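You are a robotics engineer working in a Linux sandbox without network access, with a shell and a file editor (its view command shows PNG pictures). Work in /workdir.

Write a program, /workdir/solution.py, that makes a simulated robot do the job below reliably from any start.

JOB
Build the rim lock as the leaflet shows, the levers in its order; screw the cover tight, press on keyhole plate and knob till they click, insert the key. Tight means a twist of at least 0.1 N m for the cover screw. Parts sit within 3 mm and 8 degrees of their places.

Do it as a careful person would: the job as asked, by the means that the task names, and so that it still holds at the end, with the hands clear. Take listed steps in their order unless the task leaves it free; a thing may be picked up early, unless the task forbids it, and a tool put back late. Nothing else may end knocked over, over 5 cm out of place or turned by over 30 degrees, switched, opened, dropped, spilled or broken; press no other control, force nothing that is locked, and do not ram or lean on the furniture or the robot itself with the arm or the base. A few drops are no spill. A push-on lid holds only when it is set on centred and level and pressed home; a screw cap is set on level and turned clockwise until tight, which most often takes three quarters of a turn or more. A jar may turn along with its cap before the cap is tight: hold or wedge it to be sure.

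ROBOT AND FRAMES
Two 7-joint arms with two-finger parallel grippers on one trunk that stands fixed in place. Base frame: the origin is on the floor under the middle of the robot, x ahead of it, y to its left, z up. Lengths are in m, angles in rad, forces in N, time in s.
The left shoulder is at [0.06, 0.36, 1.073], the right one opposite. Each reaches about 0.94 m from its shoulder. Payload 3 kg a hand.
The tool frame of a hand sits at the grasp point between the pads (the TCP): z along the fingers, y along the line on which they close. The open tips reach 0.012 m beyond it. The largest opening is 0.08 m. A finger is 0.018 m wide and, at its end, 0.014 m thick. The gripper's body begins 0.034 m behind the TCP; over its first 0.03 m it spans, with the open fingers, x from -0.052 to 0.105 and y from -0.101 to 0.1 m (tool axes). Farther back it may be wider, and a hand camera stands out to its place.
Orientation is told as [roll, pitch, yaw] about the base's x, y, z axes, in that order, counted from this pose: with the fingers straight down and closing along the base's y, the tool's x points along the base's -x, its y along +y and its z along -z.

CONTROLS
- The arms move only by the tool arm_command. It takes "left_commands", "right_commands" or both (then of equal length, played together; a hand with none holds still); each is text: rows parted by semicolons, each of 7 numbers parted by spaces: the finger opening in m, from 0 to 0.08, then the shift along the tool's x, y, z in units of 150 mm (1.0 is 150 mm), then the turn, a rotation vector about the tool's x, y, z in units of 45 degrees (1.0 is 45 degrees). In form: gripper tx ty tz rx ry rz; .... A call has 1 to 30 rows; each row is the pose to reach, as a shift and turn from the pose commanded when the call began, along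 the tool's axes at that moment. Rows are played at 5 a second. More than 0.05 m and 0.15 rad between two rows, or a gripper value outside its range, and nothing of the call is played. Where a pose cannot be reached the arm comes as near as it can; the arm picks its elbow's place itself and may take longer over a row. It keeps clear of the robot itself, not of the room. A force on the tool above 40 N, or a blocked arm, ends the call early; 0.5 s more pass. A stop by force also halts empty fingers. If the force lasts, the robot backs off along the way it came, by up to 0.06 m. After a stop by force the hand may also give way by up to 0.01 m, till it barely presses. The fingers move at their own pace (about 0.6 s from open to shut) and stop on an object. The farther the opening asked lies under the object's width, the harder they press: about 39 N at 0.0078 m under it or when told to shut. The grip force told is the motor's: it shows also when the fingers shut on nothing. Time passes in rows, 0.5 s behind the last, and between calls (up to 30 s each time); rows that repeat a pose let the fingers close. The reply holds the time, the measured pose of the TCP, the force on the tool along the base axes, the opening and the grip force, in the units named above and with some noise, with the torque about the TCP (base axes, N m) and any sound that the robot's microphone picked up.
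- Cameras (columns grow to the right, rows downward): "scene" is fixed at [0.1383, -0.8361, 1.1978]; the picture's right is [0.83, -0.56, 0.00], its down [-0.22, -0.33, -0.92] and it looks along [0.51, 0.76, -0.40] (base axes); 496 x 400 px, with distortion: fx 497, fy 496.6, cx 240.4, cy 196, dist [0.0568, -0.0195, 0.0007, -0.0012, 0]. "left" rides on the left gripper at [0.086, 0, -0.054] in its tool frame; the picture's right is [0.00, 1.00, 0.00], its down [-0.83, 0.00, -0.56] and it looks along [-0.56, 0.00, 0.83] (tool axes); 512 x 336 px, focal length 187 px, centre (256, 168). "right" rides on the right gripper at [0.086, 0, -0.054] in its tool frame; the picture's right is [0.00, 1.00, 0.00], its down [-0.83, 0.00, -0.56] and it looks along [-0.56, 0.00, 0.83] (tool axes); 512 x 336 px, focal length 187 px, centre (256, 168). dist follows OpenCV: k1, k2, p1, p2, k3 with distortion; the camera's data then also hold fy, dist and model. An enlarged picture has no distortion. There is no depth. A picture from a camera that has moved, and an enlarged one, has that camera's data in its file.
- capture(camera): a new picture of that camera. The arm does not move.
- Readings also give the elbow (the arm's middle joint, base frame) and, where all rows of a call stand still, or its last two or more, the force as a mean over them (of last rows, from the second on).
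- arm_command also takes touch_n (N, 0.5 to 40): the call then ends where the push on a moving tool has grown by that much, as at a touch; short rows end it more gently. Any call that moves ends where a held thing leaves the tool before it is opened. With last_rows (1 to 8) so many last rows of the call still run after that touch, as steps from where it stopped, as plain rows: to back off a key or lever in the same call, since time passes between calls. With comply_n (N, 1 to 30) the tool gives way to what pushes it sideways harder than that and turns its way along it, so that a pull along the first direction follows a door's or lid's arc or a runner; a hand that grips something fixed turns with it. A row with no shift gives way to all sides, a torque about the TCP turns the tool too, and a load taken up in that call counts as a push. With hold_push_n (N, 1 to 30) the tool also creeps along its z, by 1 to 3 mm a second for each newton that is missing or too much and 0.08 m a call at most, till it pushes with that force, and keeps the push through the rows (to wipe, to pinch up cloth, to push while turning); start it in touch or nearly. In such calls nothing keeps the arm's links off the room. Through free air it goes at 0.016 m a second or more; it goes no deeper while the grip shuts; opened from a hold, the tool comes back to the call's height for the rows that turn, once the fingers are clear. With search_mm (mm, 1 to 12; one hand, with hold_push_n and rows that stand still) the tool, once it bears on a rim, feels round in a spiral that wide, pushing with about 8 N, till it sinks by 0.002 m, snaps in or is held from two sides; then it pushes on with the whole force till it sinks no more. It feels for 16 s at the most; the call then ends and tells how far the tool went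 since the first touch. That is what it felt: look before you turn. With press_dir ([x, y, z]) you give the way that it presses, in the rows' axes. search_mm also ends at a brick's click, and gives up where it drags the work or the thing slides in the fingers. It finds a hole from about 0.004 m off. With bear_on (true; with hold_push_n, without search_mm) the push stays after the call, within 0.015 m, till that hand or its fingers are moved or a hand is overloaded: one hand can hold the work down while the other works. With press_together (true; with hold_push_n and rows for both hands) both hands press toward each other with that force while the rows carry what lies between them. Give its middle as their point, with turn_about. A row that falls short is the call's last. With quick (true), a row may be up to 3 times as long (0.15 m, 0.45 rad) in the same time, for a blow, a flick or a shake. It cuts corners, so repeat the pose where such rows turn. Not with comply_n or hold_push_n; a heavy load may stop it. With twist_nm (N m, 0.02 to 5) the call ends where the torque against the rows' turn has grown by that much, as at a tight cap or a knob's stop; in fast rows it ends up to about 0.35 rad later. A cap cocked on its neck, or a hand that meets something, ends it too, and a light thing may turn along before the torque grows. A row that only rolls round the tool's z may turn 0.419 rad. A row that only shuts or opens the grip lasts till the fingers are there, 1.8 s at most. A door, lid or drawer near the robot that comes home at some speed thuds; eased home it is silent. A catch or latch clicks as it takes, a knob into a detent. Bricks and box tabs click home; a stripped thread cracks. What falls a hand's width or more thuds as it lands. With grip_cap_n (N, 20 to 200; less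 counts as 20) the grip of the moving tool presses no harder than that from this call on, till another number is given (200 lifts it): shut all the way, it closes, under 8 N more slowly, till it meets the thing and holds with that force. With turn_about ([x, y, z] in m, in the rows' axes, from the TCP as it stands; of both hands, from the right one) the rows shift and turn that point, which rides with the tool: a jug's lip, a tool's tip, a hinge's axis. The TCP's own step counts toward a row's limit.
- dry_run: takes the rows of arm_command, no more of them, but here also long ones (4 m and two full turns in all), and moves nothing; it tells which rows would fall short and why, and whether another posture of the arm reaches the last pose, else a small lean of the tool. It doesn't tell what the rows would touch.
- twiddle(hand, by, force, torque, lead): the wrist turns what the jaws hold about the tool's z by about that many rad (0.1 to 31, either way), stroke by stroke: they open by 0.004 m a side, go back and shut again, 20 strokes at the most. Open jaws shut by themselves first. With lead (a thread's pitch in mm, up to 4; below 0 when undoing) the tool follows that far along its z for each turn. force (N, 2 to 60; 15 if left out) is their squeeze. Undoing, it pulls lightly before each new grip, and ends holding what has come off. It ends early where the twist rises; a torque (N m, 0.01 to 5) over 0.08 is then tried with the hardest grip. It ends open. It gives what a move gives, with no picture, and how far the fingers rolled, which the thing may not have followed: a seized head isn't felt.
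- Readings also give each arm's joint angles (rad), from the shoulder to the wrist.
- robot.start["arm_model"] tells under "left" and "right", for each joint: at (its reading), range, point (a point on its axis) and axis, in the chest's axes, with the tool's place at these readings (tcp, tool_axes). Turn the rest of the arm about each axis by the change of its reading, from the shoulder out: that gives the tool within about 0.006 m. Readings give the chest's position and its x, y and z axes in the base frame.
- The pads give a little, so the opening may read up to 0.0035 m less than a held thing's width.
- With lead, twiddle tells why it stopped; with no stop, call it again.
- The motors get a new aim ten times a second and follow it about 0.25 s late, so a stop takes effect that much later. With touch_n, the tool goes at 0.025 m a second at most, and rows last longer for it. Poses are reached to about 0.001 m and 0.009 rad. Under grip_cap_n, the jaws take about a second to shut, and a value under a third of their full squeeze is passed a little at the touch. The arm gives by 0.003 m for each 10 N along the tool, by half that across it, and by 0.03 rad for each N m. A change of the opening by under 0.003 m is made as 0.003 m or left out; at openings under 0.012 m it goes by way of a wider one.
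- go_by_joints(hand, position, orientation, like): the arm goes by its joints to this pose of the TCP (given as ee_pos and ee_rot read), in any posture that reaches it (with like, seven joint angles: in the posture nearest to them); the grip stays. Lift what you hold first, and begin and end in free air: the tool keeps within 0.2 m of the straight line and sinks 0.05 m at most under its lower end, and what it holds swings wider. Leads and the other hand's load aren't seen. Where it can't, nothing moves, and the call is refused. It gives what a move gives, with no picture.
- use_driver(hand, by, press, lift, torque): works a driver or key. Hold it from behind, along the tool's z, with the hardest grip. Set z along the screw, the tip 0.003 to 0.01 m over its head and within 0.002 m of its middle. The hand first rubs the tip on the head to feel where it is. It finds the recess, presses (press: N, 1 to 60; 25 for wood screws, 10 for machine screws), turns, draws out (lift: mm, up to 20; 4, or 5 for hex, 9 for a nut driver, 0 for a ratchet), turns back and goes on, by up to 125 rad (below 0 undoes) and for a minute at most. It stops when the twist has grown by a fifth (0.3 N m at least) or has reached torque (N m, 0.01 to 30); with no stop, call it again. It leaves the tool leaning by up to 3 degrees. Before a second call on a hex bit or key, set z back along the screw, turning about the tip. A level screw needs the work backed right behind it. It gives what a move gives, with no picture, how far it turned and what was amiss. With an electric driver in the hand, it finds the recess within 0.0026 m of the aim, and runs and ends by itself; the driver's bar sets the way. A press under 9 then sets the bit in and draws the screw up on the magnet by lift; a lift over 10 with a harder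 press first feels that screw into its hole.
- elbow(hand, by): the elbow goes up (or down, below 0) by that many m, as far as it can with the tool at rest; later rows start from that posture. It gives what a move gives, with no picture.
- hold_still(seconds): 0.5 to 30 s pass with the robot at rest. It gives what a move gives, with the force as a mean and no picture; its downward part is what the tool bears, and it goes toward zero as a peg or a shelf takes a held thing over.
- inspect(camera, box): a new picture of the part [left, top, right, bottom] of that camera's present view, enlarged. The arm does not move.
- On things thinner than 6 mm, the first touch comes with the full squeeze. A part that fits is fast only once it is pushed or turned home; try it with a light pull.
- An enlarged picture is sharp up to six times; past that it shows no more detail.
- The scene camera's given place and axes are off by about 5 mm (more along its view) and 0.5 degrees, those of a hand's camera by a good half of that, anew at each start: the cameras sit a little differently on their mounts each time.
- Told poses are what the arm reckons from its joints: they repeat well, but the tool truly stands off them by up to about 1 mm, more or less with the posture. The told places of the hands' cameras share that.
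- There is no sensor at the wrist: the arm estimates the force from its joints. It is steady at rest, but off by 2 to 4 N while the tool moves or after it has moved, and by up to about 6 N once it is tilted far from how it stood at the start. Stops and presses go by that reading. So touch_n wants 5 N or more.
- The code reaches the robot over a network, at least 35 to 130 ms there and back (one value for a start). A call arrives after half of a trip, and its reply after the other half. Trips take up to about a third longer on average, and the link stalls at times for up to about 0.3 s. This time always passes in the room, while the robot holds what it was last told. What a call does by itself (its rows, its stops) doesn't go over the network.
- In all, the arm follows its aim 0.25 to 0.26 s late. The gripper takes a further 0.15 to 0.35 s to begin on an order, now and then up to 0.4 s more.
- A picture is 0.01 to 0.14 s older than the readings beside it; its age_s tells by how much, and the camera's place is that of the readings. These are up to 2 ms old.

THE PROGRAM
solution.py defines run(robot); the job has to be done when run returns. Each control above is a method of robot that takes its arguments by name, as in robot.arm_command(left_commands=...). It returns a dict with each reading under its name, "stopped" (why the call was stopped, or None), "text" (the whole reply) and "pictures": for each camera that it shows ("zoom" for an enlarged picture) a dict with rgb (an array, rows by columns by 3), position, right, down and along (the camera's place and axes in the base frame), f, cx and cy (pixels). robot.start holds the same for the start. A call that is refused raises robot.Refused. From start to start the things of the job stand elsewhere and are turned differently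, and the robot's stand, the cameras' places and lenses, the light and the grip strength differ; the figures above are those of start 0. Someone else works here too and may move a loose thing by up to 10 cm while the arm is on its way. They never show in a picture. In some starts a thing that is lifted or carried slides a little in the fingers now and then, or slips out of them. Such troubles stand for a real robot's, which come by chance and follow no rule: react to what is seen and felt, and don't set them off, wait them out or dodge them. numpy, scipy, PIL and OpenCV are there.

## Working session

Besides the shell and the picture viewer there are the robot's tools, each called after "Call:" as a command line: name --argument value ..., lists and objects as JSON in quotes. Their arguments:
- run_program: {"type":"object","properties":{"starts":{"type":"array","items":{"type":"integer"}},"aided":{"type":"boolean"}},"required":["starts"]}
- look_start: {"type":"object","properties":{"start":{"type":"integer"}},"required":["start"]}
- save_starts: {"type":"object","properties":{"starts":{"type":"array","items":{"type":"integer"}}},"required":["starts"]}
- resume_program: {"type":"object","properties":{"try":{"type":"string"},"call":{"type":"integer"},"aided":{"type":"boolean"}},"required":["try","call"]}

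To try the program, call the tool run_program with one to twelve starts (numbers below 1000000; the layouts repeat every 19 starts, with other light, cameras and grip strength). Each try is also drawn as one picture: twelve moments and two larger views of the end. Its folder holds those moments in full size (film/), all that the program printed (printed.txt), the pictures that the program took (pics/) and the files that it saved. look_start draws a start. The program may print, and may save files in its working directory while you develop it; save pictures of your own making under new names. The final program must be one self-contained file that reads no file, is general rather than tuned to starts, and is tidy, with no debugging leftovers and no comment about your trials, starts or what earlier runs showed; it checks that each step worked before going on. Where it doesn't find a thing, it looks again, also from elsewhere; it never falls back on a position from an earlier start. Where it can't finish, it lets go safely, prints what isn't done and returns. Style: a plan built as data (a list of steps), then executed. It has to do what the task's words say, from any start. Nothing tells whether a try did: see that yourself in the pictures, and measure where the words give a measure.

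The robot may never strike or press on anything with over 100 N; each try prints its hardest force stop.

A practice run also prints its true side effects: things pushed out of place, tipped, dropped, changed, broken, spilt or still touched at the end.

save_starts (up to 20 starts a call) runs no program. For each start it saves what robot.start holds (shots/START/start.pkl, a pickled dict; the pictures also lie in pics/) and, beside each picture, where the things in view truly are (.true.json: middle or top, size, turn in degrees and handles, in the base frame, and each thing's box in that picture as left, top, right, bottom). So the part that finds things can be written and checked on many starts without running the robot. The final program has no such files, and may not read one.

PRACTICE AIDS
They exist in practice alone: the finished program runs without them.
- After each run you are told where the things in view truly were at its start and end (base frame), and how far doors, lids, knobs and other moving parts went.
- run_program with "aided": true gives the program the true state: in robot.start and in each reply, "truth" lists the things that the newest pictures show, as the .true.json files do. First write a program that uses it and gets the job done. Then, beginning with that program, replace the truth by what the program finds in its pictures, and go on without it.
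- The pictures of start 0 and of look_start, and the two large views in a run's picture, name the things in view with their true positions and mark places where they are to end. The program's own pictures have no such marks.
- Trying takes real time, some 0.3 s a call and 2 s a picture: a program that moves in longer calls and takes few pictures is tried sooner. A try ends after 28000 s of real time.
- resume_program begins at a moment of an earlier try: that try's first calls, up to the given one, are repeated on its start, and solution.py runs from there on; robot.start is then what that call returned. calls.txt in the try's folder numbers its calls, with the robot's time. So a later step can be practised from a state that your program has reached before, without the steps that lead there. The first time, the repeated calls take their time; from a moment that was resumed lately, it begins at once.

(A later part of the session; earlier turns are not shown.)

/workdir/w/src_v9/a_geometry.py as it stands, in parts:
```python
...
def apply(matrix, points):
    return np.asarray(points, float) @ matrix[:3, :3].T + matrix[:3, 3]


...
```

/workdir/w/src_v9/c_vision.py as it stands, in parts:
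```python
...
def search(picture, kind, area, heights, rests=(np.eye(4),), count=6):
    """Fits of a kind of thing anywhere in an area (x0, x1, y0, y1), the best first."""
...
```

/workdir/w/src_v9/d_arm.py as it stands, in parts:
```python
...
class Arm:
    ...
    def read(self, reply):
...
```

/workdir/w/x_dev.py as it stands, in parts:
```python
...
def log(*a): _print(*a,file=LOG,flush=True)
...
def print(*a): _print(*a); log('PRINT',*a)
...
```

```bash
cd /workdir; cat > w/t_drv.py <<'EOF'
import glob,re,numpy as np
from scipy.spatial.transform import Rotation as R
np.set_printoptions(suppress=True,precision=1,floatmode='fixed',sign=' ')
v=lambda s:np.array(s.strip('[]').replace(',',' ').split(),float)
for d in sorted(glob.glob('/workdir/runs/041_*')+glob.glob('/workdir/runs/038_*')):
    L=open(d+'/log.txt').read().split('\n'); tcp=off=None; t=0; true={}
    for i,l in enumerate(L):
        if l.startswith('STEP'): step=l.split()[1]
        m=re.match(r'  #\d+ (\w+) r .* p=(\[.*?\]) w=(\S+) F=(\[.*?\]) t=(\d+)',l)
        if 'driver_in_hand' in l: tip=v(re.search(r'p=(\[.*?\])',l).group(1)); off=tip-tcp
        if 'measure_screw' in l: sc=v(re.search(r'p=(\[.*?\])',l).group(1))
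        if m and m.group(1)=='use_dri':
            e=v(m.group(2)); D=L[i+1]; mo,rot=map(v,re.findall(r'(\[.*?\])',D)[-2:])
            r=R.from_euler('xyz',rot,degrees=True)
            print(d[-11:].replace('_start','/'),step,'off',off,'aim',(tcp+off-sc)[:2],'h%.1f'%((tcp+off-sc)[2]-15),'rot',rot,'tipend',e+r.apply(off)-sc-(0,0,15),'F',v(m.group(4)),'M',(mo*10),'dt',int(m.group(5))-t,l[l.index('turned')+7:].replace('| stopped:','')[:26])
        if m: tcp=v(m.group(2)); t=int(m.group(5))
EOF
python3 w/t_drv.py
```

```text
038/48 20 off [  -1.9    0.5 -171.3] aim [ 1.3  0.1] h5.9 rot [  0.1  -2.3 -22.9] tipend [ 1.4 -1.1 -2.7] F [-0.3  1.8 -0.3] M [-0.4 -1.8 -1.1] dt 32  0.593  the twist has grow
038/48 21 off [  -3.1    0.7 -171.7] aim [ 0.6  0.6] h5.7 rot [-0.3 -1.5 96.7] tipend [-0.5  1.2 -3.3] F [-0.3  1.3 -0.9] M [-2.3  1.1 -1.2] dt 28  0.087  the twist has grow
038/50 20 off [   2.0    0.4 -176.6] aim [ 0.9 -1.0] h6.2 rot [-0.1 -0.2 63.3] tipend [ 0.1  1.2 -2.8] F [ 1.4 -0.1  2.5] M [-0.6  3.2  0.3] dt 27  1.134  the twist has grow
038/50 21 off [   0.5    1.4 -175.5] aim [ 0.0  0.8] h6.0 rot [   0.0    0.1  108.0] tipend [-1.2 -0.3 -2.4] F [ 1.4 -1.0  1.7] M [-0.2  1.4  0.5] dt 28  0.087  the twist has grow
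038/51 20 off [  -7.4   -0.9 -172.7] aim [-0.3  0.2] h6.3 rot [-0.1 -2.8 76.7] tipend [ 0.5  0.2 -3.1] F [ 1.1  0.6  0.9] M [-1.4  0.4  0.8] dt 26  0.628  the twist has grow
038/51 21 off [  -8.1   -1.1 -172.8] aim [-0.9  0.5] h5.9 rot [-0.9 -2.9 88.2] tipend [ 1.3  0.3 -3.2] F [ 2.6  0.2  3.3] M [-1.0  1.8 -0.1] dt 28  0.628  the twist has grow
038/52 20 off [  -2.1   -0.3 -172.7] aim [ 1.0 -1.3] h6.7 rot [-0.3 -0.6 75.9] tipend [ 2.0 -0.4 -2.9] F [ 0.0 -0.8  3.0] M [ 2.6  1.0  1.3] dt 30  0.087  the twist has grow
038/52 21 off [  -3.1    0.5 -173.0] aim [-0.3 -0.7] h5.7 rot [ 0.0 -0.5 97.6] tipend [ 0.8 -0.7 -3.1] F [ 1.4 -1.9  5.1] M [ 3.4  0.7  0.0] dt 28  0.367  the twist has grow
038/53 20 off [  -1.3    2.5 -171.9] aim [-1.6  1.6] h6.0 rot [-0.3 -0.6 86.2] tipend [-1.1  0.6 -2.4] F [ 0.5  0.6  0.3] M [-3.2 -1.6 -0.9] dt 31  0.087  the twist has grow
038/53 20 off [  -1.7    2.3 -172.3] aim [-1.2  0.5] h6.3 rot [ -0.5  -0.1 169.0] tipend [ 2.0 -0.4 -2.9] F [-0.2  1.2  0.5] M [-2.8 -3.2  0.6] dt 14  0.0  the twist has grown
038/53 20 off [  -0.4    2.4 -172.4] aim [-0.6  0.7] h6.1 rot [-1.6 -0.3 71.6] tipend [-0.8 -0.2 -2.9] F [ 0.3  0.4  0.9] M [-2.6 -0.6 -1.5] dt 19  1.414  the twist has grow
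038/53 21 off [  -0.6    1.6 -171.5] aim [-0.1  0.1] h5.9 rot [-0.2 -0.6 94.3] tipend [-0.0 -0.3 -2.7] F [-0.5 -0.3  1.0] M [-0.1 -1.3  0.6] dt 26  0.087  the twist has grow
038/54 20 off [  -1.9    1.1 -174.8] aim [-1.0  1.3] h6.0 rot [-1.0 -1.4 73.0] tipend [-1.2  2.0 -2.8] F [-0.2  1.3 -0.4] M [-1.9 -1.7 -1.3] dt 24  1.431  the twist has grow
038/54 21 off [  -3.4    1.3 -174.3] aim [-1.3 -0.4] h5.2 rot [-0.8 -0.8 98.1] tipend [-0.4 -0.5 -2.9] F [-0.4  0.5  0.2] M [-1.4 -2.2 -0.3] dt 27  0.367  the twist has grow
038/55 20 off [  -2.2   -0.7 -171.5] aim [-0.8 -0.9] h6.0 rot [  0.3  -0.8 -71.7] tipend [-10.9  -2.7   0.2] F [ 1.5 -0.6 -1.1] M [ 0.6  2.5 -0.9] dt 43  8.43  it turns freely and
038/55 20 off [  -2.3    0.3 -171.0] aim [ 0.7 -0.1] h6.1 rot [  0.4  -0.9 154.7] tipend [ 0.7  0.3 -2.9] F [ 0.7 -0.6  0.9] M [ 1.6  2.6 -1.7] dt 14  0.349  the twist has grow
038/55 21 off [  -2.7    0.1 -171.4] aim [ 0.0 -0.0] h5.7 rot [ 0.6 -2.0  4.0] tipend [ 1.2 -0.1 -2.3] F [ 1.3 -0.2  1.0] M [ 1.1  2.9 -1.5] dt 33  0.838  the twist has grow
038/56 20 off [  -2.3    2.2 -172.5] aim [ 0.1  0.4] h5.2 rot [  0.0  -2.1 -25.4] tipend [ 1.2  0.9 -3.2] F [ 0.1  0.0  0.9] M [-2.7 -0.4  0.5] dt 30  1.361  the twist has grow
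038/56 20 off [  -3.8    1.6 -171.8] aim [-1.4  1.8] h5.8 rot [ -0.3  -1.0 144.3] tipend [-0.3  0.7 -2.5] F [ 0.3  0.5  1.7] M [-0.7  0.0  1.6] dt 18  0.0  the twist has grown
038/56 20 off [  -3.1    1.7 -172.0] aim [-0.1  1.3] h6.2 rot [ -0.2  -0.6 135.5] tipend [-0.0 -0.4 -6.1] F [ 0.1  1.0  0.1] M [-1.1 -0.2  1.2] dt 20  0.0  the twist has grown
038/56 20 off [  -2.7    1.0 -172.1] aim [-0.4  0.7] h5.7 rot [  0.0  -0.8 125.6] tipend [ 0.3 -0.3 -6.0] F [ 1.8 -0.4  1.8] M [-2.1 -0.4  0.8] dt 21  0.0  the twist has grown
038/56 20 off [  -1.8    1.1 -172.2] aim [ 0.4  1.1] h6.0 rot [  0.0  -1.1 116.3] tipend [-0.6  0.6 -6.2] F [ 0.3  0.3  0.3] M [-0.7 -1.0  0.1] dt 19  0.0  the twist has grown
038/56 21 off [  -2.5    1.4 -172.2] aim [-0.5  1.0] h6.0 rot [-0.7 -0.8 91.2] tipend [-0.4 -0.0 -3.3] F [ 0.2 -0.6  0.6] M [-1.5  0.7  1.2] dt 28  1.134  the twist has grow
038/58 20 off [  -3.1    2.7 -171.5] aim [-0.4  0.1] h6.6 rot [-1.3 -1.0 78.5] tipend [-1.5  0.8 -3.5] F [-1.9 -1.5  1.5] M [-0.5 -1.7  2.0] dt 23  1.676  the twist has grow
038/58 21 off [  -3.5    2.3 -171.8] aim [ 0.2  0.7] h5.8 rot [ -0.5  -1.2 102.6] tipend [-0.8  0.1 -3.7] F [-3.0  0.5  2.0] M [-3.7 -2.9 -0.1] dt 27  0.087  the twist has grow
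038/59 20 off [  -1.4   -1.1 -175.4] aim [-0.4  0.8] h6.2 rot [ 0.5 -1.6 63.0] tipend [-1.0  0.9 -5.4] F [ 0.4 -0.5  0.2] M [-0.2 -0.6  0.4] dt 24  1.396  the twist has grow
038/59 20 off [  -1.5   -1.6 -175.9] aim [ 0.5  0.3] h5.3 rot [  0.8  -1.3 144.5] tipend [-1.6 -0.3 -5.7] F [ 1.5 -0.4 -0.4] M [-1.3  0.1  1.0] dt 15  0.087  the twist has grow
038/59 20 off [  -2.8   -0.8 -175.8] aim [-0.2  0.0] h5.8 rot [  1.3  -1.5 133.7] tipend [-0.2 -1.6 -6.1] F [ 2.7 -1.1  0.4] M [-0.9  1.1  1.0] dt 16  0.0  the twist has grown
038/59 20 off [  -2.9   -1.3 -176.0] aim [-1.3  0.1] h6.3 rot [  0.8  -1.1 125.0] tipend [-0.6 -0.4 -3.0] F [ 0.9 -0.5  0.0] M [-1.1  0.3  1.0] dt 21  0.0  the twist has grown
038/59 20 off [  -2.3   -0.7 -175.9] aim [ 0.0 -0.3] h5.8 rot [  0.7  -0.9 118.3] tipend [-0.5 -0.5 -5.8] F [ 0.7  0.1  0.4] M [-2.4  0.2 -0.1] dt 17  0.0  the twist has grown
038/59 21 off [  -2.6   -0.9 -176.7] aim [-0.9  0.4] h5.8 rot [ 0.8 -2.2 -4.1] tipend [ 0.6 -1.0 -3.8] F [ 0.3  0.3  0.5] M [-3.7 -1.3 -0.2] dt 31  1.187  the twist has grow
041/64 20 off [  -3.0    2.5 -171.5] aim [-1.0  1.6] h5.8 rot [-1.0 -1.4 61.0] tipend [-1.1  0.7 -3.1] F [ 0.1  0.7  0.9] M [-3.3 -0.2  0.1] dt 26  0.611  the twist has grow
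041/64 21 off [  -2.2    0.8 -171.9] aim [ 0.7  0.7] h6.5 rot [-0.6 -1.2 94.9] tipend [-0.1  1.1 -3.5] F [ 0.9  1.1 -0.1] M [-1.6 -0.6 -1.3] dt 30  0.087  the twist has grow
041/65 20 off [  -3.3   -0.6 -170.3] aim [ 0.1  0.1] h6.0 rot [ -0.1  -2.8 -25.5] tipend [ 0.4 -0.7 -3.1] F [ 0.1 -0.2  0.0] M [ 2.5  1.1 -1.0] dt 31  1.71  the twist has grown
041/65 21 off [  -3.3    0.1 -170.8] aim [ 0.2  1.2] h6.6 rot [ 0.1 -1.5 96.9] tipend [-1.8  2.0 -3.6] F [ 0.3  1.6  1.0] M [-1.0  3.5 -0.4] dt 29  0.087  the twist has grow
041/66 20 off [   0.2   -1.0 -172.8] aim [ 1.6  0.3] h5.6 rot [ 0.1 -0.3 72.4] tipend [ 1.3  1.4 -3.4] F [ 1.4  0.9 -0.3] M [ 0.6  1.3  0.7] dt 30  0.087  the twist has grow
041/66 21 off [  -1.4   -0.3 -172.6] aim [ 0.4  0.2] h6.5 rot [  0.8  -0.5 150.4] tipend [ 0.4  0.2 -3.3] F [ 1.1  0.5 -0.5] M [ 0.2  0.2  0.0] dt 23  0.087  the twist has grow
041/67 20 off [  -2.1   -1.1 -172.7] aim [-0.3  0.8] h5.8 rot [  0.3  -2.0 114.5] tipend [-8.7  2.9 -4.0] F [-0.5 -1.1  0.7] M [-1.5  0.0 -0.3] dt 63  0.0  the bit has found no
041/67 20 off [  -3.9    0.3 -172.2] aim [-0.6  0.4] h5.8 rot [ 0.7 -1.5 91.3] tipend [-9.6  1.3 -3.7] F [-1.3 -0.6 -0.3] M [-0.5 -2.2  0.2] dt 63  0.0  the bit has found no
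041/67 20 off [  -4.0    0.1 -172.3] aim [ 1.0  0.2] h5.8 rot [  1.4  -2.4 -21.7] tipend [ 1.0 -0.6 -2.6] F [ 0.4 -0.2 -0.2] M [-0.1 -1.4  0.5] dt 25  0.646  the twist has grow
041/67 21 off [  -5.5    0.9 -173.0] aim [-0.5  0.9] h5.8 rot [-0.1 -1.9 97.0] tipend [-0.2 -0.8 -3.3] F [-1.7 -0.3  0.9] M [ 0.3 -1.6  0.7] dt 27  0.087  the twist has grow
041/68 20 off [  -0.5    2.6 -171.9] aim [ 0.1  1.5] h5.1 rot [-1.1 -0.1 78.5] tipend [-1.4  2.7 -2.9] F [-1.1  0.8 -0.6] M [-0.2 -1.4  2.0] dt 31  0.07  the twist has grown
041/68 21 off [  -1.9    1.6 -171.7] aim [ 0.2  0.4] h5.8 rot [-0.5 -1.3 90.3] tipend [ 0.1  0.2 -2.7] F [-0.8  0.4  1.8] M [-0.1 -0.4  0.8] dt 25  1.396  the twist has grow
041/69 20 off [  -1.8    2.2 -172.0] aim [ 0.5  0.0] h5.8 rot [ -0.6  -2.7 142.4] tipend [-6.4  2.6 -3.6] F [ 0.2  0.5  0.8] M [-1.0 -1.3 -0.2] dt 24  0.087  the twist has grow
041/69 21 off [  -2.1    1.2 -172.1] aim [-0.4 -0.9] h5.4 rot [ -0.5  -0.7 122.5] tipend [-0.2  0.2 -3.7] F [ 0.0  0.1  0.3] M [ 0.5 -0.1 -0.4] dt 26  0.873  the twist has grow
041/70 20 off [  -0.7    0.3 -176.6] aim [-0.4 -0.2] h6.1 rot [  0.2  -1.9 111.5] tipend [-10.6   4.7  -3.7] F [ 1.0  1.1  0.6] M [-1.1  1.2  0.7] dt 63  0.0  the bit has found no
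041/70 20 off [  -1.6    0.9 -176.6] aim [-0.7  0.4] h5.6 rot [  0.5  -2.0 104.5] tipend [-8.6  7.9 -3.5] F [ 0.3  2.5 -0.3] M [-0.6 -0.8 -0.3] dt 63  0.0  the bit has found no
041/70 20 off [  -2.5    1.5 -176.4] aim [-0.8  0.6] h6.2 rot [  0.7  -1.9 112.5] tipend [-10.3   1.4  -3.8] F [ 0.4  2.2 -0.8] M [-0.5 -0.8  0.5] dt 62  0.0  the bit has found no
041/70 20 off [  -2.8    1.1 -176.7] aim [-0.2  0.1] h6.3 rot [ 0.1 -1.9 91.0] tipend [-8.0  3.6 -3.8] F [ 1.0  1.3  0.9] M [ 0.4 -0.3  1.1] dt 63  0.0  the bit has found no
041/70 20 off [  -6.5    1.5 -176.5] aim [-1.0 -0.1] h6.1 rot [  0.1  -2.2 -13.0] tipend [ 0.7  0.1 -2.9] F [ 3.2  2.0  1.9] M [-0.1  0.6  0.4] dt 24  0.908  the twist has grow
041/70 21 off [  -6.6    1.1 -177.2] aim [-0.3  0.1] h6.2 rot [-0.4 -2.7 88.7] tipend [ 0.8  0.3 -3.3] F [ 0.6  1.2 -0.9] M [ 1.8  1.2 -1.0] dt 26  0.908  the twist has grow
041/71 20 off [   0.1    1.6 -171.9] aim [ 1.6  0.6] h5.8 rot [ -0.1  -1.8 145.2] tipend [-11.6   3.0  -4.1] F [ 1.3 -1.4  0.2] M [ 1.2  2.7  0.3] dt 63  0.0  the bit has found no
041/71 20 off [  -0.5    1.4 -172.0] aim [ 0.4 -0.8] h5.9 rot [ -0.1  -1.7 144.6] tipend [-8.9 -0.2 -4.5] F [ 1.1 -0.8  0.4] M [-0.7  1.2  0.2] dt 63  0.0  the bit has found no
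041/71 20 off [  -0.7    1.1 -171.7] aim [ 0.6 -0.1] h6.1 rot [-0.2 -1.8 95.6] tipend [-7.5  9.0 -4.0] F [ 0.2 -1.5  0.7] M [-0.1  1.6 -0.5] dt 63  0.0  the bit has found no
041/71 20 off [  -1.3    1.5 -171.9] aim [ 0.2  0.3] h6.0 rot [  0.5  -1.8 135.2] tipend [-8.2  1.5 -4.2] F [ 0.0 -1.2  1.3] M [ 0.8  1.6 -1.0] dt 63  0.0  the bit has found no
041/71 20 off [  -1.0    1.3 -171.8] aim [-0.1  0.1] h6.2 rot [ 0.0 -1.9 91.0] tipend [-5.7  8.6 -3.9] F [ 0.0 -1.8  1.2] M [ 1.2  0.8 -1.0] dt 63  0.0  the bit has found no
041/71 20 off [  -0.8    0.7 -171.9] aim [ 0.6  0.3] h5.5 rot [  0.0  -1.5 112.6] tipend [-9.3  9.8 -4.1] F [ 1.2 -1.9  0.3] M [ 0.1  0.8 -0.8] dt 63  0.0  the bit has found no
041/71 20 off [  -1.1    1.1 -172.0] aim [ 0.6  0.1] h6.3 rot [ -0.4  -1.5 101.0] tipend [-8.3  9.6 -4.2] F [ 0.1 -1.4  0.3] M [-0.6  0.6 -0.6] dt 63  0.0  the bit has found no
041/71 20 off [  -1.3    0.5 -171.9] aim [ 0.2  0.1] h6.5 rot [  0.1  -2.0 112.0] tipend [-9.7  8.3 -4.0] F [-0.2 -1.2  0.7] M [-1.2  0.3  0.3] dt 63  0.0  the bit has found no
041/71 20 off [  -1.5    0.5 -171.8] aim [ 0.5 -0.4] h6.0 rot [-0.2 -1.7 91.3] tipend [-8.6  8.7 -3.9] F [ 0.2 -1.8  1.4] M [ 1.0  0.4 -0.9] dt 63  0.0  the bit has found no
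041/71 20 off [  -1.6    0.8 -171.8] aim [-0.0 -0.8] h5.2 rot [ -0.3  -1.8 115.2] tipend [-9.5  8.8 -4.0] F [-0.6 -3.1 -0.1] M [ 2.2 -0.9 -1.2] dt 62  0.0  the bit has found no
041/79 20 off [  -1.1    2.3 -172.1] aim [ 0.0 -0.1] h6.0 rot [-0.7 -0.1 74.5] tipend [-0.9 -0.6 -2.6] F [ 0.1  1.0 -2.5] M [ 0.2  0.1  0.5] dt 29  0.087  the twist has grow
041/79 21 off [  -0.6    1.8 -171.7] aim [-0.3 -0.1] h5.7 rot [-0.7 -0.9 86.8] tipend [-0.5 -0.1 -2.9] F [ 1.1 -0.7 -1.3] M [ 0.7  1.0  0.8] dt 28  0.349  the twist has grow
041/80 20 off [   0.7   -0.9 -177.7] aim [ 1.8  0.2] h6.4 rot [  0.6  -0.6 142.4] tipend [-2.1  2.1 -9.2] F [-0.7 -0.8  0.9] M [ 4.0 -1.4  1.5] dt 24  0.087  the twist has grow
041/80 21 off [  -3.2   -0.4 -171.0] aim [-0.3  1.1] h7.0 rot [  0.3  -0.3 125.1] tipend [ 1.1 -1.0 -2.8] F [ 0.7 -3.0  3.0] M [ 4.5  1.3  0.4] dt 28  0.611  the twist has grow
041/81 20 off [   3.8    0.4 -175.7] aim [-0.6 -0.0] h5.7 rot [  0.4   0.2 -20.5] tipend [ 1.0 -0.2 -2.7] F [-0.4 -1.1 -0.9] M [ 0.7 -0.9  0.6] dt 34  1.187  the twist has grow
041/81 21 off [   2.9    0.0 -175.4] aim [ 0.3  0.1] h5.8 rot [-0.1  0.7 72.0] tipend [-0.8  0.0 -3.0] F [ 0.7  0.1 -1.6] M [-0.9 -0.6  1.0] dt 29  0.087  the twist has grow
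041/82 20 off [  -1.5    2.1 -171.8] aim [ 1.3  0.2] h6.0 rot [ -0.9  -1.9 -77.3] tipend [-9.0  1.6 -4.5] F [ 1.9 -0.4 -0.5] M [ 0.8 -0.5  0.0] dt 28  4.032  the bit has left i
041/82 20 off [  -1.2    1.3 -171.5] aim [ 1.7  0.5] h6.1 rot [  0.8  -0.9 -18.6] tipend [ 1.4  0.3 -2.6] F [ 2.0 -0.4 -0.1] M [ 1.6 -1.1  0.0] dt 25  1.187  the twist has grow
041/82 21 off [  -3.1    1.2 -171.6] aim [ 0.0  0.5] h6.0 rot [-0.9 -1.4 98.0] tipend [ 0.3 -0.0 -2.8] F [ 0.8  0.2  1.3] M [ 1.1 -0.5 -1.1] dt 28  0.087  the twist has grow
```

```bash
cd /workdir; ls; wc -l src/*.py; cat src/g_locksmith.py
```

```text
build.py
dev.py
log.txt
pics
runs
shots
solution.py
src
start0
w
   269 src/a_geometry.py
   369 src/b_models.py
   236 src/c_vision.py
   266 src/d_arm.py
   251 src/e_bench.py
   270 src/f_lookout.py
   681 src/g_locksmith.py
    58 src/h_plan.py
  2400 total
from f_lookout import *

# ----------------------------------------------------------------------------
# The skills
# ----------------------------------------------------------------------------


@dataclass
class Seat:
    """Where a part belongs in the case.

    It has to be lined up from `entry` mm above, and is home when it bears less than `slack` mm
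    above. `mates` are points of fitted parts, as (name, point), that it follows. A part that
    would hide the case is held `aside` by that many mm for the cameras. One that might stay on
    the rim of its hole unnoticed is given a `wiggle`. Its middle may show `play` mm off.
    """
    pose: np.ndarray
    entry: float
    slack: float = 3.0
    mates: tuple = ()
    aside: float = 0.0
    snaps: bool = False
    wiggle: bool = False
    play: float = 2.7


class Locksmith:
    """The left hand brings the parts from its side and watches; the right one builds."""

    CRUISE = TABLE + 110
    COMFORT, MOST_SLIDE = 780.0, 44.0
    FAR_POINTS = {"rack": (-26, 44, 0), "case": (26, 54, 0)}
    NUDGES = [(0, 0, 0), (0, 0, 0), (1, 0, 0), (0, 1, 0), (-1, 0, 0), (0, -1, 0)]
    SPINS = 9 * [(0, 0, 9)]
    PRESS, TIGHT, PITCH = 32.0, 0.25, 1.25
    OFFERED, HANDY = shift(635, 20, TABLE + 60) @ turn("x", 50), shift(615, 40, TABLE) @ DRIVER.rests()[1]
    HOLDS = {"left": (shift(z=117) @ turn("x", -105) @ turn("z", -90) @ DOWN @ shift(z=-3.5), 25),
             "right": (shift(z=176) @ DOWN, 32)}

    def __init__(self, robot):
        self.robot, self.bench = robot, Bench()
        self.left, self.right = Arm(robot, "left"), Arm(robot, "right")
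        self.lookout = Lookout(self.bench, (self.left, self.right))
        self.seats, self.homes, self.lever_order, self.clicked = {}, {}, None, set()
        self.holder = self.held = self.grasp = None
        self.stops = 0

    def attempt(self, step):
        """Does a step, going at it afresh after each setback; tells whether it is done."""
        missing, self.stops = None, 0
        for count in range(step.tries):
            try:
                self.make_room()
                if missing:
                    self.find(missing, count)
                step.skill(self, *step.arguments)
                return True
            except (Setback, self.robot.Refused) as setback:
                print(f"{step.label}: {setback}")
                missing = getattr(setback, "missing", None)
        return False

    def stand_back(self):
        """Puts down what is held and takes both hands clear of the work."""
        for action in (self.make_room, self.put_back, lambda: self.held and self.let_go(8),
                       lambda: self.park(self.left), lambda: self.park(self.right)):
            try:
                action()
            except (Setback, self.robot.Refused) as setback:
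                print(f"while standing back: {setback}")

    # -- getting about

    def other(self, arm):
        return self.left if arm is self.right else self.right

    def carry(self, arm, *targets, **options):
        """Moves an arm; a part that it holds goes along."""
        done = arm.move(*targets, **options)
        self.note_hold()
        return done

    def note_hold(self):
        """Notes where the held part is, or about where it has fallen."""
        if not self.held:
            return
        name, arm, grasp = self.held, self.holder, self.grasp
        place = arm.pose @ inverse(grasp.tool)
        if arm.width > 1.5 and "left the tool" not in arm.text:
            self.bench.loose[name] = place
            return
        self.holder = self.held = None
        fall = Relief(self.bench.bodies(name), 0.5).clearance(apply(place, KINDS[name].shape.points))
        self.bench.loose[name] = next((end for end in (grasp.source, grasp.target) if apart(end, place) < 8),
                                      lifted(place, -fall))
        near = apart(grasp.target, place) < 8
        raise Setback(f"the {name} slipped out of the {arm.side} hand", None if near else name)

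    def travel(self, arm, goal, opening=None, via=()):
        """Goes to the goal over all that is in the way, and feels its way down among the things.

        A part is carried no higher than needed. The fingers take the opening before they come down.
        """
        points = np.vstack([finger_points(arm.width)[::6], PALM_SKIN[::3]])
        start, height, without = arm.aim, max(arm.aim[2, 3], goal[2, 3]), []
        if arm is self.holder:
            points = np.vstack([points, apply(inverse(self.grasp.tool), KINDS[self.held].shape.points[::3])])
            without = [self.held]
        elif apart(start, goal) > 40:
            height = max(height, self.CRUISE)
        relief = Relief(self.bench.bodies(*without), 8.0)
        ends = [lifted(end, height - end[2, 3]) for end in (start, *via, goal)]
        path = [ends[0], *chain(*(arm.way(*leg, 6.0, 3.0) for leg in zip(ends, ends[1:])))]
        rise = max(0.0, 9 + 15 * min(self.stops, 3) - min(relief.clearance(apply(tool, points)) for tool in path))
        first, *between, last = (arm.within_reach(lifted(end, rise)) for end in ends)
        over = lifted(goal, np.clip(self.CRUISE - goal[2, 3], 0, last[2, 3] - goal[2, 3]))
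        free = self.carry(arm, first, first, *between, last, last, over)
        arm.take_bearings()
        if free and opening is not None:
            arm.set_opening(opening)
        if free and over[2, 3] > goal[2, 3] + 0.1:
            free = self.carry(arm, goal, step=5, touch_n=12)
        if not free:
            self.stops += 1
            raise Setback(f"the {arm.side} arm was stopped on its way")

    def park(self, arm):
        if np.abs(arm.aim - arm.parking).max() > 3:
            self.travel(arm, arm.parking)

    def make_room(self):
        """Parks an arm that was in the other one's way, or that has come to the end of a joint."""
        for arm in (self.right, self.left):
            trouble, arm.text = arm.text, ""
            if "other arm" in trouble:
                self.park(self.other(arm))
            elif "at its end" in trouble:
                arm.unwind()
                self.note_hold()

    def give_way(self, arm, place, distance):
        if apart(arm.aim, place) < distance:
            self.park(arm)

    def watch(self, place):
        """Puts the left camera where it sees this place from the side, under the right hand."""
        goal = flat(*place[:2, 3], 850, -50) @ shift(x=-240 - 30 * min(self.stops, 2)) @ turn("y", -20) @ DOWN
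        if np.abs(self.left.aim - goal).max() > 15:
            self.travel(self.left, goal)
        self.left.set_opening(80)

    # -- finding things

    def take_stock(self):
        for arm in (self.left, self.right):
            arm.opening = arm.WIDEST
            arm.move(lifted(arm.aim, max(0, 1040 - arm.aim[2, 3])), flat(680, 235 * arm.sign, 1040) @ DOWN)
        for arm in (self.left, self.right):
            viewpoints = [flat(x, y * arm.sign, z, yaw * arm.sign) @ DOWN for x, y, z, yaw in
                          ((680, 235, 1040, 0), (700, 300, 1000, -35), (720, 200, 1060, 25), (620, 260, 960, 0))]
            if not any(arm.move(viewpoint) and arm.calibrate() for viewpoint in viewpoints):
                raise Setback(f"the {arm.side} camera does not show its fingers clearly")
            if not any(arm.move(viewpoint) and self.lookout.survey(arm) for viewpoint in viewpoints):
                raise Setback(f"not all parts were found on the {arm.side}")

    def read_leaflet(self):
        arm = self.right
        self.left.move(flat(620, 330, 1000) @ DOWN)
        for x, y, z, pitch in ((720, -70, 1090, 30), (740, 0, 1060, 40), (740, -180, 1040, 40)):
            arm.move(flat(x, y, z) @ turn("y", -pitch) @ DOWN)
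            self.lever_order = self.lookout.read_leaflet(arm)
            if self.lever_order:
                return
        raise Setback("the leaflet could not be read")

    def circle(self, arm, point, height, back, swings):
        """Takes the arm to viewpoints round a point, one after the other."""
        heading = np.degrees(np.arctan2(*(point - arm.shoulder)[1::-1]))
        for swing in swings:
            viewpoint = flat(*point[:2], height, heading + swing) @ shift(x=-back) @ DOWN
            self.travel(arm, arm.within_reach(viewpoint), 80)
            yield

    def find(self, name, count):
        """Searches round a thing's last known place from two sides; the higher the count, the wider."""
        self.put_back()
        shape, last = KINDS[name].shape, self.bench.pose(name)
        middle = apply(last, shape.middle)
        arm = self.left if middle[1] > 60 else self.right
        self.park(self.other(arm))
        reach = 100 + 20 * count + 0.7 * shape.radius
        area = (max(middle[0] - reach, 540), min(middle[0] + reach, 990), middle[1] - reach, middle[1] + reach)
        swings = (45, -15) if count % 2 else (-45, 15)
        pictures = [self.lookout.overview(arm, area)
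                    for _ in self.circle(arm, middle, TABLE + 70 + reach, reach - 70, swings)]
        carrier = self.bench.carrier_of(name)
        for place in self.lookout.spot(pictures, carrier, area)[:1] if carrier else ():
            self.bench.put(carrier, place)
            if apart(last, self.bench.pose(name)) > 5:
                return
        fits = []
        for place in self.lookout.spot(pictures, name, area, self.likely_places(name))[:3]:
            pictures = [arm.look(apply(place, shape.corners), 8)
                        for _ in self.circle(arm, apply(place, shape.middle), self.CRUISE, 10, (-35, 35))]
            fit = self.lookout.confirm(pictures, name, place)
            if self.lookout.is_itself(pictures, name, fit.pose):
                fits.append(fit)
                if fit.score > self.lookout.CLEAR:
                    break
        best = max(fits, key=lambda fit: fit.score, default=None)
        if best is None or best.share < self.lookout.SEEN:
            raise Setback(f"the {name} was not found", name)
        self.bench.put(name, best.pose)

    def likely_places(self, name):
        """Where a part is if it has dropped back into the rack or into its seat."""
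        places = [self.bench.pose("rack") @ RACK_PLACES[name]] if name in RACK_PLACES else []
        return places + ([self.target_of(name)] if name in self.seats else [])

    # -- taking and leaving things

    def approach(self, arm, name, choose):
        """Comes over a thing and looks at it; gives a grasp for where it lies now, with the hand turned as it is."""
        grasp = choose()
        for _ in range(3):
            if grasp is None:
                raise Setback(f"no way to take the {name}", name)
            tool = grasp.source @ grasp.tool
            over = lifted(tool, np.clip(68 + (tool - tool @ MOUNT)[2, 3], 30, 70))
            self.travel(arm, over, max(grasp.opening, 30))
            self.lookout.check(arm, name)
            kept, grasp = replace(grasp, source=KINDS[name].nearest(self.bench.pose(name), grasp.source)), choose()
            if grasp and grasp.is_under(over):
                return grasp
            if kept.is_under(over) and Planner(self.bench, name).has_room(
                    arm, kept.source @ kept.tool, [kept.opening], Planner.TIGHT):
                return kept
        raise Setback(f"the {name} does not lie still")

    def take(self, arm, name, choose):
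        grasp = self.approach(arm, name, choose)
        tool = grasp.source @ grasp.tool
        arm.opening = grasp.opening
        if arm.move(lifted(tool, 30), lifted(tool, 14)):
            arm.lower(arm.pose[2, 3] - tool[2, 3] + grasp.grip.sink)
        if arm.pose[2, 3] > tool[2, 3] + max(2, 0.35 * (grasp.grip.level - grasp.grip.tips)):
            arm.move(lifted(tool, 30))
            raise Setback(f"the fingers met something on their way to the {name}", name)
        if not arm.grip(grasp.grip.width):
            arm.set_opening(grasp.opening)
            arm.move(lifted(tool, 30))
            raise Setback(f"the fingers did not shut on the {name}", name)
        self.holder, self.held, self.grasp = arm, name, grasp
        self.homes.setdefault(name, grasp.source)
        grasp.target = grasp.source if grasp.target is None else grasp.target
        grasp.tool = inverse(grasp.source) @ lifted(tool, arm.pose[2, 3] - tool[2, 3])

    def let_go(self, gap):
        """Takes the push off the held part, opens by the gap and rises."""
        arm = self.holder
        self.note_hold()
        self.holder = self.held = None
        if np.linalg.norm((arm.pose - arm.aim)[:3, 3]) > 1.5:
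            arm.play([pose(arm.pose[:3, 3], arm.aim[:3, :3])])
        arm.set_opening(arm.width + gap)
        arm.move(lifted(arm.aim, 30), step=8)

    def lay_down(self, place, gap):
        arm, name, tool = self.holder, self.held, place @ self.grasp.tool
        self.travel(arm, lifted(tool, 8))
        arm.lower(8.5)
        if arm.pose[2, 3] > tool[2, 3] + 6.5:
            self.carry(arm, lifted(arm.aim, 10))
            raise Setback(f"the {name} met something as it was laid down")
        self.let_go(gap)
        self.bench.loose[name] = place

    def put_back(self):
        """Leaves the held part on the bare table if it stands there, else where it was taken."""
        if not self.held:
            return
        if self.held == "screwdriver":
            return self.lay_driver_down()
        arm, grasp, planner = self.holder, self.grasp, Planner(self.bench, self.held)
        self.park(self.other(arm))
        place = None
        if planner.kind.stands and planner.suits(grasp, lifted(pose(), 0.5)):
            place = planner.free_place(pose(), (arm, grasp))
        self.lay_down(grasp.source if place is None else place, grasp.opening - grasp.grip.width)

    def slide(self, arm, name, distance):
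        """Draws a thing toward the arm along the table."""
        self.take(arm, name, lambda: Planner(self.bench, name).slide(arm, distance))
        grasp = self.grasp
        arm.move(grasp.target @ inverse(grasp.source) @ arm.aim, step=4)
        self.bench.put(name, arm.pose @ inverse(grasp.tool))
        self.let_go(6)

    def draw_near(self, name):
        """Slides the rack or the case till its farthest place is in easy reach of the right hand."""
        distance = apart(self.bench.pose(name) @ pose(self.FAR_POINTS[name]), pose(self.right.shoulder))
        distance = min(distance - self.COMFORT, self.MOST_SLIDE)
        if distance > 8 and Planner(self.bench, name).slide(self.right, distance):
            self.park(self.left)
            self.slide(self.right, name, distance)

    def relay(self, name, arms):
        """Lays a part where the right hand can take it further, upright if possible; tells whether an arm could."""
< truncated lines 329-404 >
...up(self, name):
        """Brings the held part over its seat, by what both cameras see of it and of the lock."""
        arm, corners = self.right, KINDS[name].shape.corners
        for _ in range(3):
            views = self.lookout.view_lock((arm, self.left), apply(self.bench.pose(name), corners))
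            fit = self.lookout.in_hand(views, name, arm.pose, self.grasp)
            if fit.share < self.lookout.SEEN:
                self.put_back()
                raise Setback(f"the {name} was not in the hand as it was taken")
            self.grasp.tool = inverse(fit.pose) @ arm.pose
            self.note_hold()
            for mate in {mate for mate, _ in self.seats[name].mates}:
                seen = self.lookout.in_lock(views, mate, self.bench.pose(mate), 0.3)
                if seen.share > self.lookout.SEEN:
                    self.note_built(mate, seen.pose)
            goal, points = self.hover_for(name), apply(fit.pose, corners)
            if np.linalg.norm(apply(goal @ inverse(arm.pose), points) - points, axis=1).max() < 4:
                return
            self.carry(arm, goal)

    def insert(self, name):
        """Lowers the held part into its seat; where it bears too early, looks and tries again."""
        arm, seat = self.right, self.seats[name]
        self.give_way(self.left, self.target_of(name), 210)
        self.bring_over(self.hover_for(name))
        self.watch(self.target_of(name))
        hides_yaw = KINDS[name].period and not KINDS[name].shows_yaw
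        for x, y, spin in self.NUDGES + (self.SPINS if hides_yaw else []):
            self.grasp.tool = turn("z", spin) @ self.grasp.tool
            self.line_up(name)
            home = shift(x, y) @ self.aim_for(name)
            if apart(arm.aim, home) > 8:
                self.carry(arm, lifted(home, seat.entry + 4), step=15)
            arm.settle(lifted(home, seat.entry + 1), 0.25)
            arm.lower(seat.entry + 3)
            if seat.wiggle:
                arm.wiggle()
            self.note_hold()
            if arm.pose[2, 3] < home[2, 3] + seat.slack:
                return
            above = lifted(arm.aim, home[2, 3] + seat.entry + 4 - arm.aim[2, 3])
            self.carry(arm, above, above, self.hover_for(name), step=8)
            if not Planner(self.bench, name).has_room(arm, home, [arm.width], Planner.BRUSHING):
                break
        self.put_back()
        raise Setback(f"the {name} did not go into its place")

    def look_at(self, place, points):
        """Both hands' views of these points at a place in the lock."""
        arm = self.right
        if np.linalg.norm((arm.aim - place)[:3, 3]) > 125:
            self.give_way(self.left, place, 210)
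            self.travel(arm, flat(*place[:2, 3], TABLE + 120) @ DOWN)
        self.watch(place)
        return self.lookout.view_lock((arm, self.left), points)

    def sits(self, name):
        """Measures a part that should be in its seat, and notes where it is."""
        kind, place = KINDS[name], self.bench.pose(name)
        self.bench.built[name] = self.seats[name].pose
        try:
            views = self.look_at(place, apply(place, kind.shape.corners))
        finally:
            del self.bench.built[name]
        seat = kind.nearest(self.bench.pose("case") @ self.seats[name].pose, place)
        fit = self.lookout.in_lock(views, name, seat, 1.0)
        if fit.share < self.lookout.SEEN or not self.lookout.is_itself([views[0][1]], name, fit.pose):
            raise Setback(f"the {name} does not show in its place", name)
        middle = pose(kind.shape.middle)
        error = to_vector(inverse(kind.nearest(seat, fit.pose) @ middle) @ fit.pose @ middle)
        self.bench.loose[name] = fit.pose
        return np.linalg.norm(error[:3]) < self.seats[name].play and np.degrees(np.linalg.norm(error[3:])) < 7

    def seated_tool(self, name):
        """The tool's pose with the held part exactly in its seat, whatever its mates do."""
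        seat = self.bench.pose("case") @ self.seats[name].pose
        return KINDS[name].nearest(seat, self.bench.pose(name)) @ self.grasp.tool

    def straighten(self, name):
        """Shifts a part that has clicked home to the middle of its play, without lifting it."""
        arm = self.right
        self.take(arm, name, lambda: next(Planner(self.bench, name).grasps(arm, self.bench.pose(name), None), None))
        arm.move(shift(*(self.seated_tool(name) - arm.pose)[:2, 3]) @ arm.aim, step=1)

    def fit(self, name, seat):
        """Puts a part into the case, unless it has fallen into its seat by itself."""
        self.seats[name], arm = seat, self.right
        if self.held != name or self.holder is not arm:
            self.put_back()
        if not self.held:
            if np.linalg.norm((self.bench.pose(name) - self.target_of(name))[:3, 3]) < 8 and self.sits(name):
                return self.note_built(name, self.bench.pose(name))
            (self.straighten if name in self.clicked else self.fetch)(name)
        if name not in self.clicked:
            clicks = arm.clicks
            self.insert(name)
            if seat.snaps and arm.clicks == clicks:
                arm.press(self.seated_tool(name), self.PRESS)
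            if seat.snaps and arm.clicks > clicks:
                self.clicked.add(name)
        self.let_go(Planner.RELEASE)
        if not self.sits(name):
            raise Setback(f"the {name} does not sit right")
        self.note_built(name, self.bench.pose(name))

    def fit_lever(self, level, seat):
        self.fit(self.lever_order[level], seat)

    def stand_over(self, name, tips):
        """The handiest upright pose of the right hand over a fitted part, its tips at this height in the case."""
        place = self.bench.pose("case") @ shift(*self.bench.built[name][:2, 3], tips + TIP_REACH)
        tools = [place @ turn("z", yaw) @ DOWN for yaw in range(0, 360, 15)]
        relief = Relief(self.bench.bodies(name), 1.5)
        roomy = [tool for tool in tools if relief.clearance(apply(tool, finger_points(19))) > 0.2]
        return min(roomy or tools, key=self.right.strain)

    def press_home(self, name):
        """Presses on a part with shut fingers till it clicks, unless it has done so already."""
        if name in self.clicked:
            return
        arm, clicks = self.right, self.right.clicks
        top = self.bench.built[name][2, 3] + KINDS[name].height()
        self.travel(arm, self.stand_over(name, top + 30), 30)
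        self.lookout.view_lock([arm], apply(self.bench.pose(name), KINDS[name].shape.corners))
        over = self.stand_over(name, top + 12)
        self.travel(arm, over, 0)
        arm.lower(14)
        arm.press(over, self.PRESS)
        arm.move(lifted(arm.aim, 30), step=8)
        if arm.clicks == clicks:
            raise Setback(f"the {name} did not click")
        self.clicked.add(name)

    # -- driving screws

    def see_driver(self, views, swing):
        fit = self.lookout.driver_in_hand(views, self.holder.pose, self.grasp, swing)
        if fit.share < self.lookout.SEEN:
            raise Setback("the screwdriver does not show in the hand")
        self.grasp.tool = inverse(fit.pose) @ self.holder.pose
        self.note_hold()
        return fit.pose

    def pass_driver(self):
        """Hands the screwdriver to the other hand in the air."""
        giver, taker, grasp = self.holder, self.other(self.holder), self.grasp
        hold, width = self.HOLDS[taker.side]
        self.give_way(taker, self.OFFERED @ hold, 200)
        offered = DRIVER.nearest(self.OFFERED, self.OFFERED @ self.HOLDS[giver.side][0] @ inverse(grasp.tool))
        self.travel(giver, offered @ grasp.tool)
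        self.travel(taker, self.OFFERED @ hold @ shift(z=-55), width + 16)
        views = [(arm, arm.look(apply(offered, DRIVER.shape.corners), 10)) for arm in (giver, taker)]
        place = DRIVER.nearest(self.see_driver(views, 14), self.OFFERED)
        taker.move(place @ hold @ shift(z=-45))
        taken = taker.move(place @ hold, step=5, touch_n=8) and taker.grip(width)
        if taken:
            self.holder, grasp.tool = taker, inverse(place) @ taker.pose
        free = self.other(self.holder)
        free.set_opening(50)
        free.move(free.aim @ shift(z=-70), step=15)
        giver.read(self.robot.hold_still(seconds=0.5))
        self.note_hold()
        if not taken:
            raise Setback(f"the {taker.side} hand did not get the screwdriver")

    def wields_driver(self):
        return self.held == "screwdriver" and self.grasp.tool[2, 2] < -0.9

    def room_near(self, place):
        """The nearest pose to this one in which the screwdriver lies free, with room for the left hand."""
        planner, hold = Planner(self.bench, "screwdriver"), self.HOLDS["left"][0]
        places = (pose(move) @ place for move in sorted(grid((32, 8), (16, 8)), key=np.linalg.norm))
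        return next((near for near in places
                     if planner.lies_free(near) and planner.has_room(self.left, near @ hold, [37], Planner.ROOMY)),
                    place)

    def move_driver(self, place):
        """Lays the screwdriver in or near this place, with either hand."""
        place = self.room_near(place)
        for arm in (self.left, self.right):
            def choose():
                return next(Planner(self.bench, "screwdriver").grasps(arm, self.bench.pose("screwdriver"), place), None)

            if choose():
                self.park(self.other(arm))
                self.take(arm, "screwdriver", choose)
                return self.lay_down(place, 8)
        raise Setback("no way to take the screwdriver", "screwdriver")

    def take_driver(self):
        """Gets the screwdriver into the right hand from behind; the left one picks it up by its neck for that."""
        def choose():
            grasps = Planner(self.bench, "screwdriver").grasps(self.left, self.bench.pose("screwdriver"), None)
            return next((grasp for grasp in grasps if grasp.grip.width == self.HOLDS["left"][1]
                         and grasp.tool[2, 0] < 0 and 0.2 < grasp.tool[2, 2] < 0.5), None)

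        self.put_back()
        grasp = choose()
        if grasp is None or grasp.opening < grasp.grip.width + 7:
            self.move_driver(self.HANDY)
        self.park(self.right)
        self.take(self.left, "screwdriver", choose)
        self.pass_driver()

    def lay_driver_down(self):
        """Lays the screwdriver near its own place if the hand reaches that, with the hand above it."""
        if self.wields_driver():
            self.pass_driver()
        arm, tool = self.holder, self.grasp.tool
        self.park(self.other(arm))
        for wanted in (self.homes["screwdriver"], self.HANDY, self.grasp.source):
            near = self.room_near(wanted)
            place = min((near @ turn("z", roll) for roll in range(360)), key=lambda rolled: (rolled @ tool)[2, 2])
            if arm.reaches(lifted(place @ tool, 60)):
                break
        self.lay_down(place, 8)
        self.bench.loose["screwdriver"] = near

    def return_driver(self):
        """Lays the screwdriver back where it was first taken, and looks whether it lies there."""
        def strays():
            misses = apply(self.bench.pose("screwdriver") - home, [(0, 0, 0), (0, 0, DRIVER.height())])
            return np.linalg.norm(misses, axis=1).max() > 42

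        home = self.homes["screwdriver"]
        self.put_back()
        if strays():
            self.move_driver(home)
        self.park(self.right)
        self.travel(self.left, self.left.within_reach(
            lifted(self.bench.pose("screwdriver") @ self.HOLDS["left"][0], 70)), 50)
        self.lookout.check(self.left, "screwdriver")
        if strays():
            raise Setback("the screwdriver does not lie in its place")

    def head_gap(self, name):
        """How far a screw's head is known to stand above the cover."""
        return self.bench.built[name][2, 3] + 11 - LID

    def over_head(self, name, height):
        """The upright pose of the right hand that puts the screwdriver's tip so high over a screw's head."""
        tip = apply(self.bench.pose(name), (0, 0, SCREW.height() + height))
        return pose(tip) @ DOWN @ pose(-inverse(self.grasp.tool)[:3, 3])

    def measure_screw(self, name, views):
        """Notes how high a screw stands; it can only have gone down."""
        case, seat = self.bench.pose("case"), self.bench.built[name]
        span = max(self.head_gap(name), 0) / 2 + 0.9
        fit = self.lookout.in_lock(views, name, case @ shift(*seat[:2, 3], LID - 12 + span), 0.9, span)
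        if fit.share < self.lookout.SEEN:
            self.bench.loose[name] = case @ self.bench.built.pop(name)
            raise Setback(f"the {name} does not show in its place", name)
        self.bench.built[name] = shift(*seat[:2, 3], (inverse(case) @ fit.pose)[2, 3])

    def turns_left(self, name):
        return max(self.head_gap(name), 0) / self.PITCH + 1

    def run_in(self, name):
        """Turns a screw down with the fingers, which feel for the cover first and stay just above it."""
        if name not in self.bench.built:
            self.fit(name, self.seats[name])
        arm, tool = self.right, self.stand_over(name, LID)
        self.give_way(self.left, tool, 350)
        self.travel(arm, lifted(tool, 14), 19)
        arm.lower(17, 5)
        cover = arm.pose[2, 3] - tool[2, 3]
        if cover < 2.5:
            arm.settle(lifted(tool, cover + 1.0), 0.4, 3)
            arm.screw(SCREW.grips[0].width, self.turns_left(name))
        arm.move(lifted(arm.aim, 30), step=8)
        place = self.bench.pose(name)
        self.measure_screw(name, self.look_at(place, apply(place, SCREW.shape.corners)))

    def view_screw(self, name):
        """Measures the screwdriver's tip from over a screw, and the screw too."""
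        arm, place = self.right, self.bench.pose(name)
        self.give_way(self.left, place, 170)
        self.travel(arm, self.over_head(name, 16))
        self.watch(place)
        views = self.lookout.view_lock((arm, self.left), apply(place, lathe(0, 0, [(10, 8), (10, 55)])))
        self.see_driver(views, 0)
        self.measure_screw(name, views)

    def tighten(self, name):
        """Drives a screw till it stands the twist, then looks whether its head is on the cover."""
        arm = self.right
        if name not in self.bench.built:
            self.run_in(name)
        if not self.wields_driver():
            self.take_driver()
        self.view_screw(name)
        self.carry(arm, self.over_head(name, 9), step=8)
        arm.settle(self.over_head(name, 6), 0.4, 3)
        firm = arm.drive(self.turns_left(name) + 1, self.TIGHT)
        self.carry(arm, lifted(arm.aim, 20), step=8)
        self.view_screw(name)
        if not firm or self.head_gap(name) > 0.9:
            raise Setback(f"the {name} is not tight yet")
```

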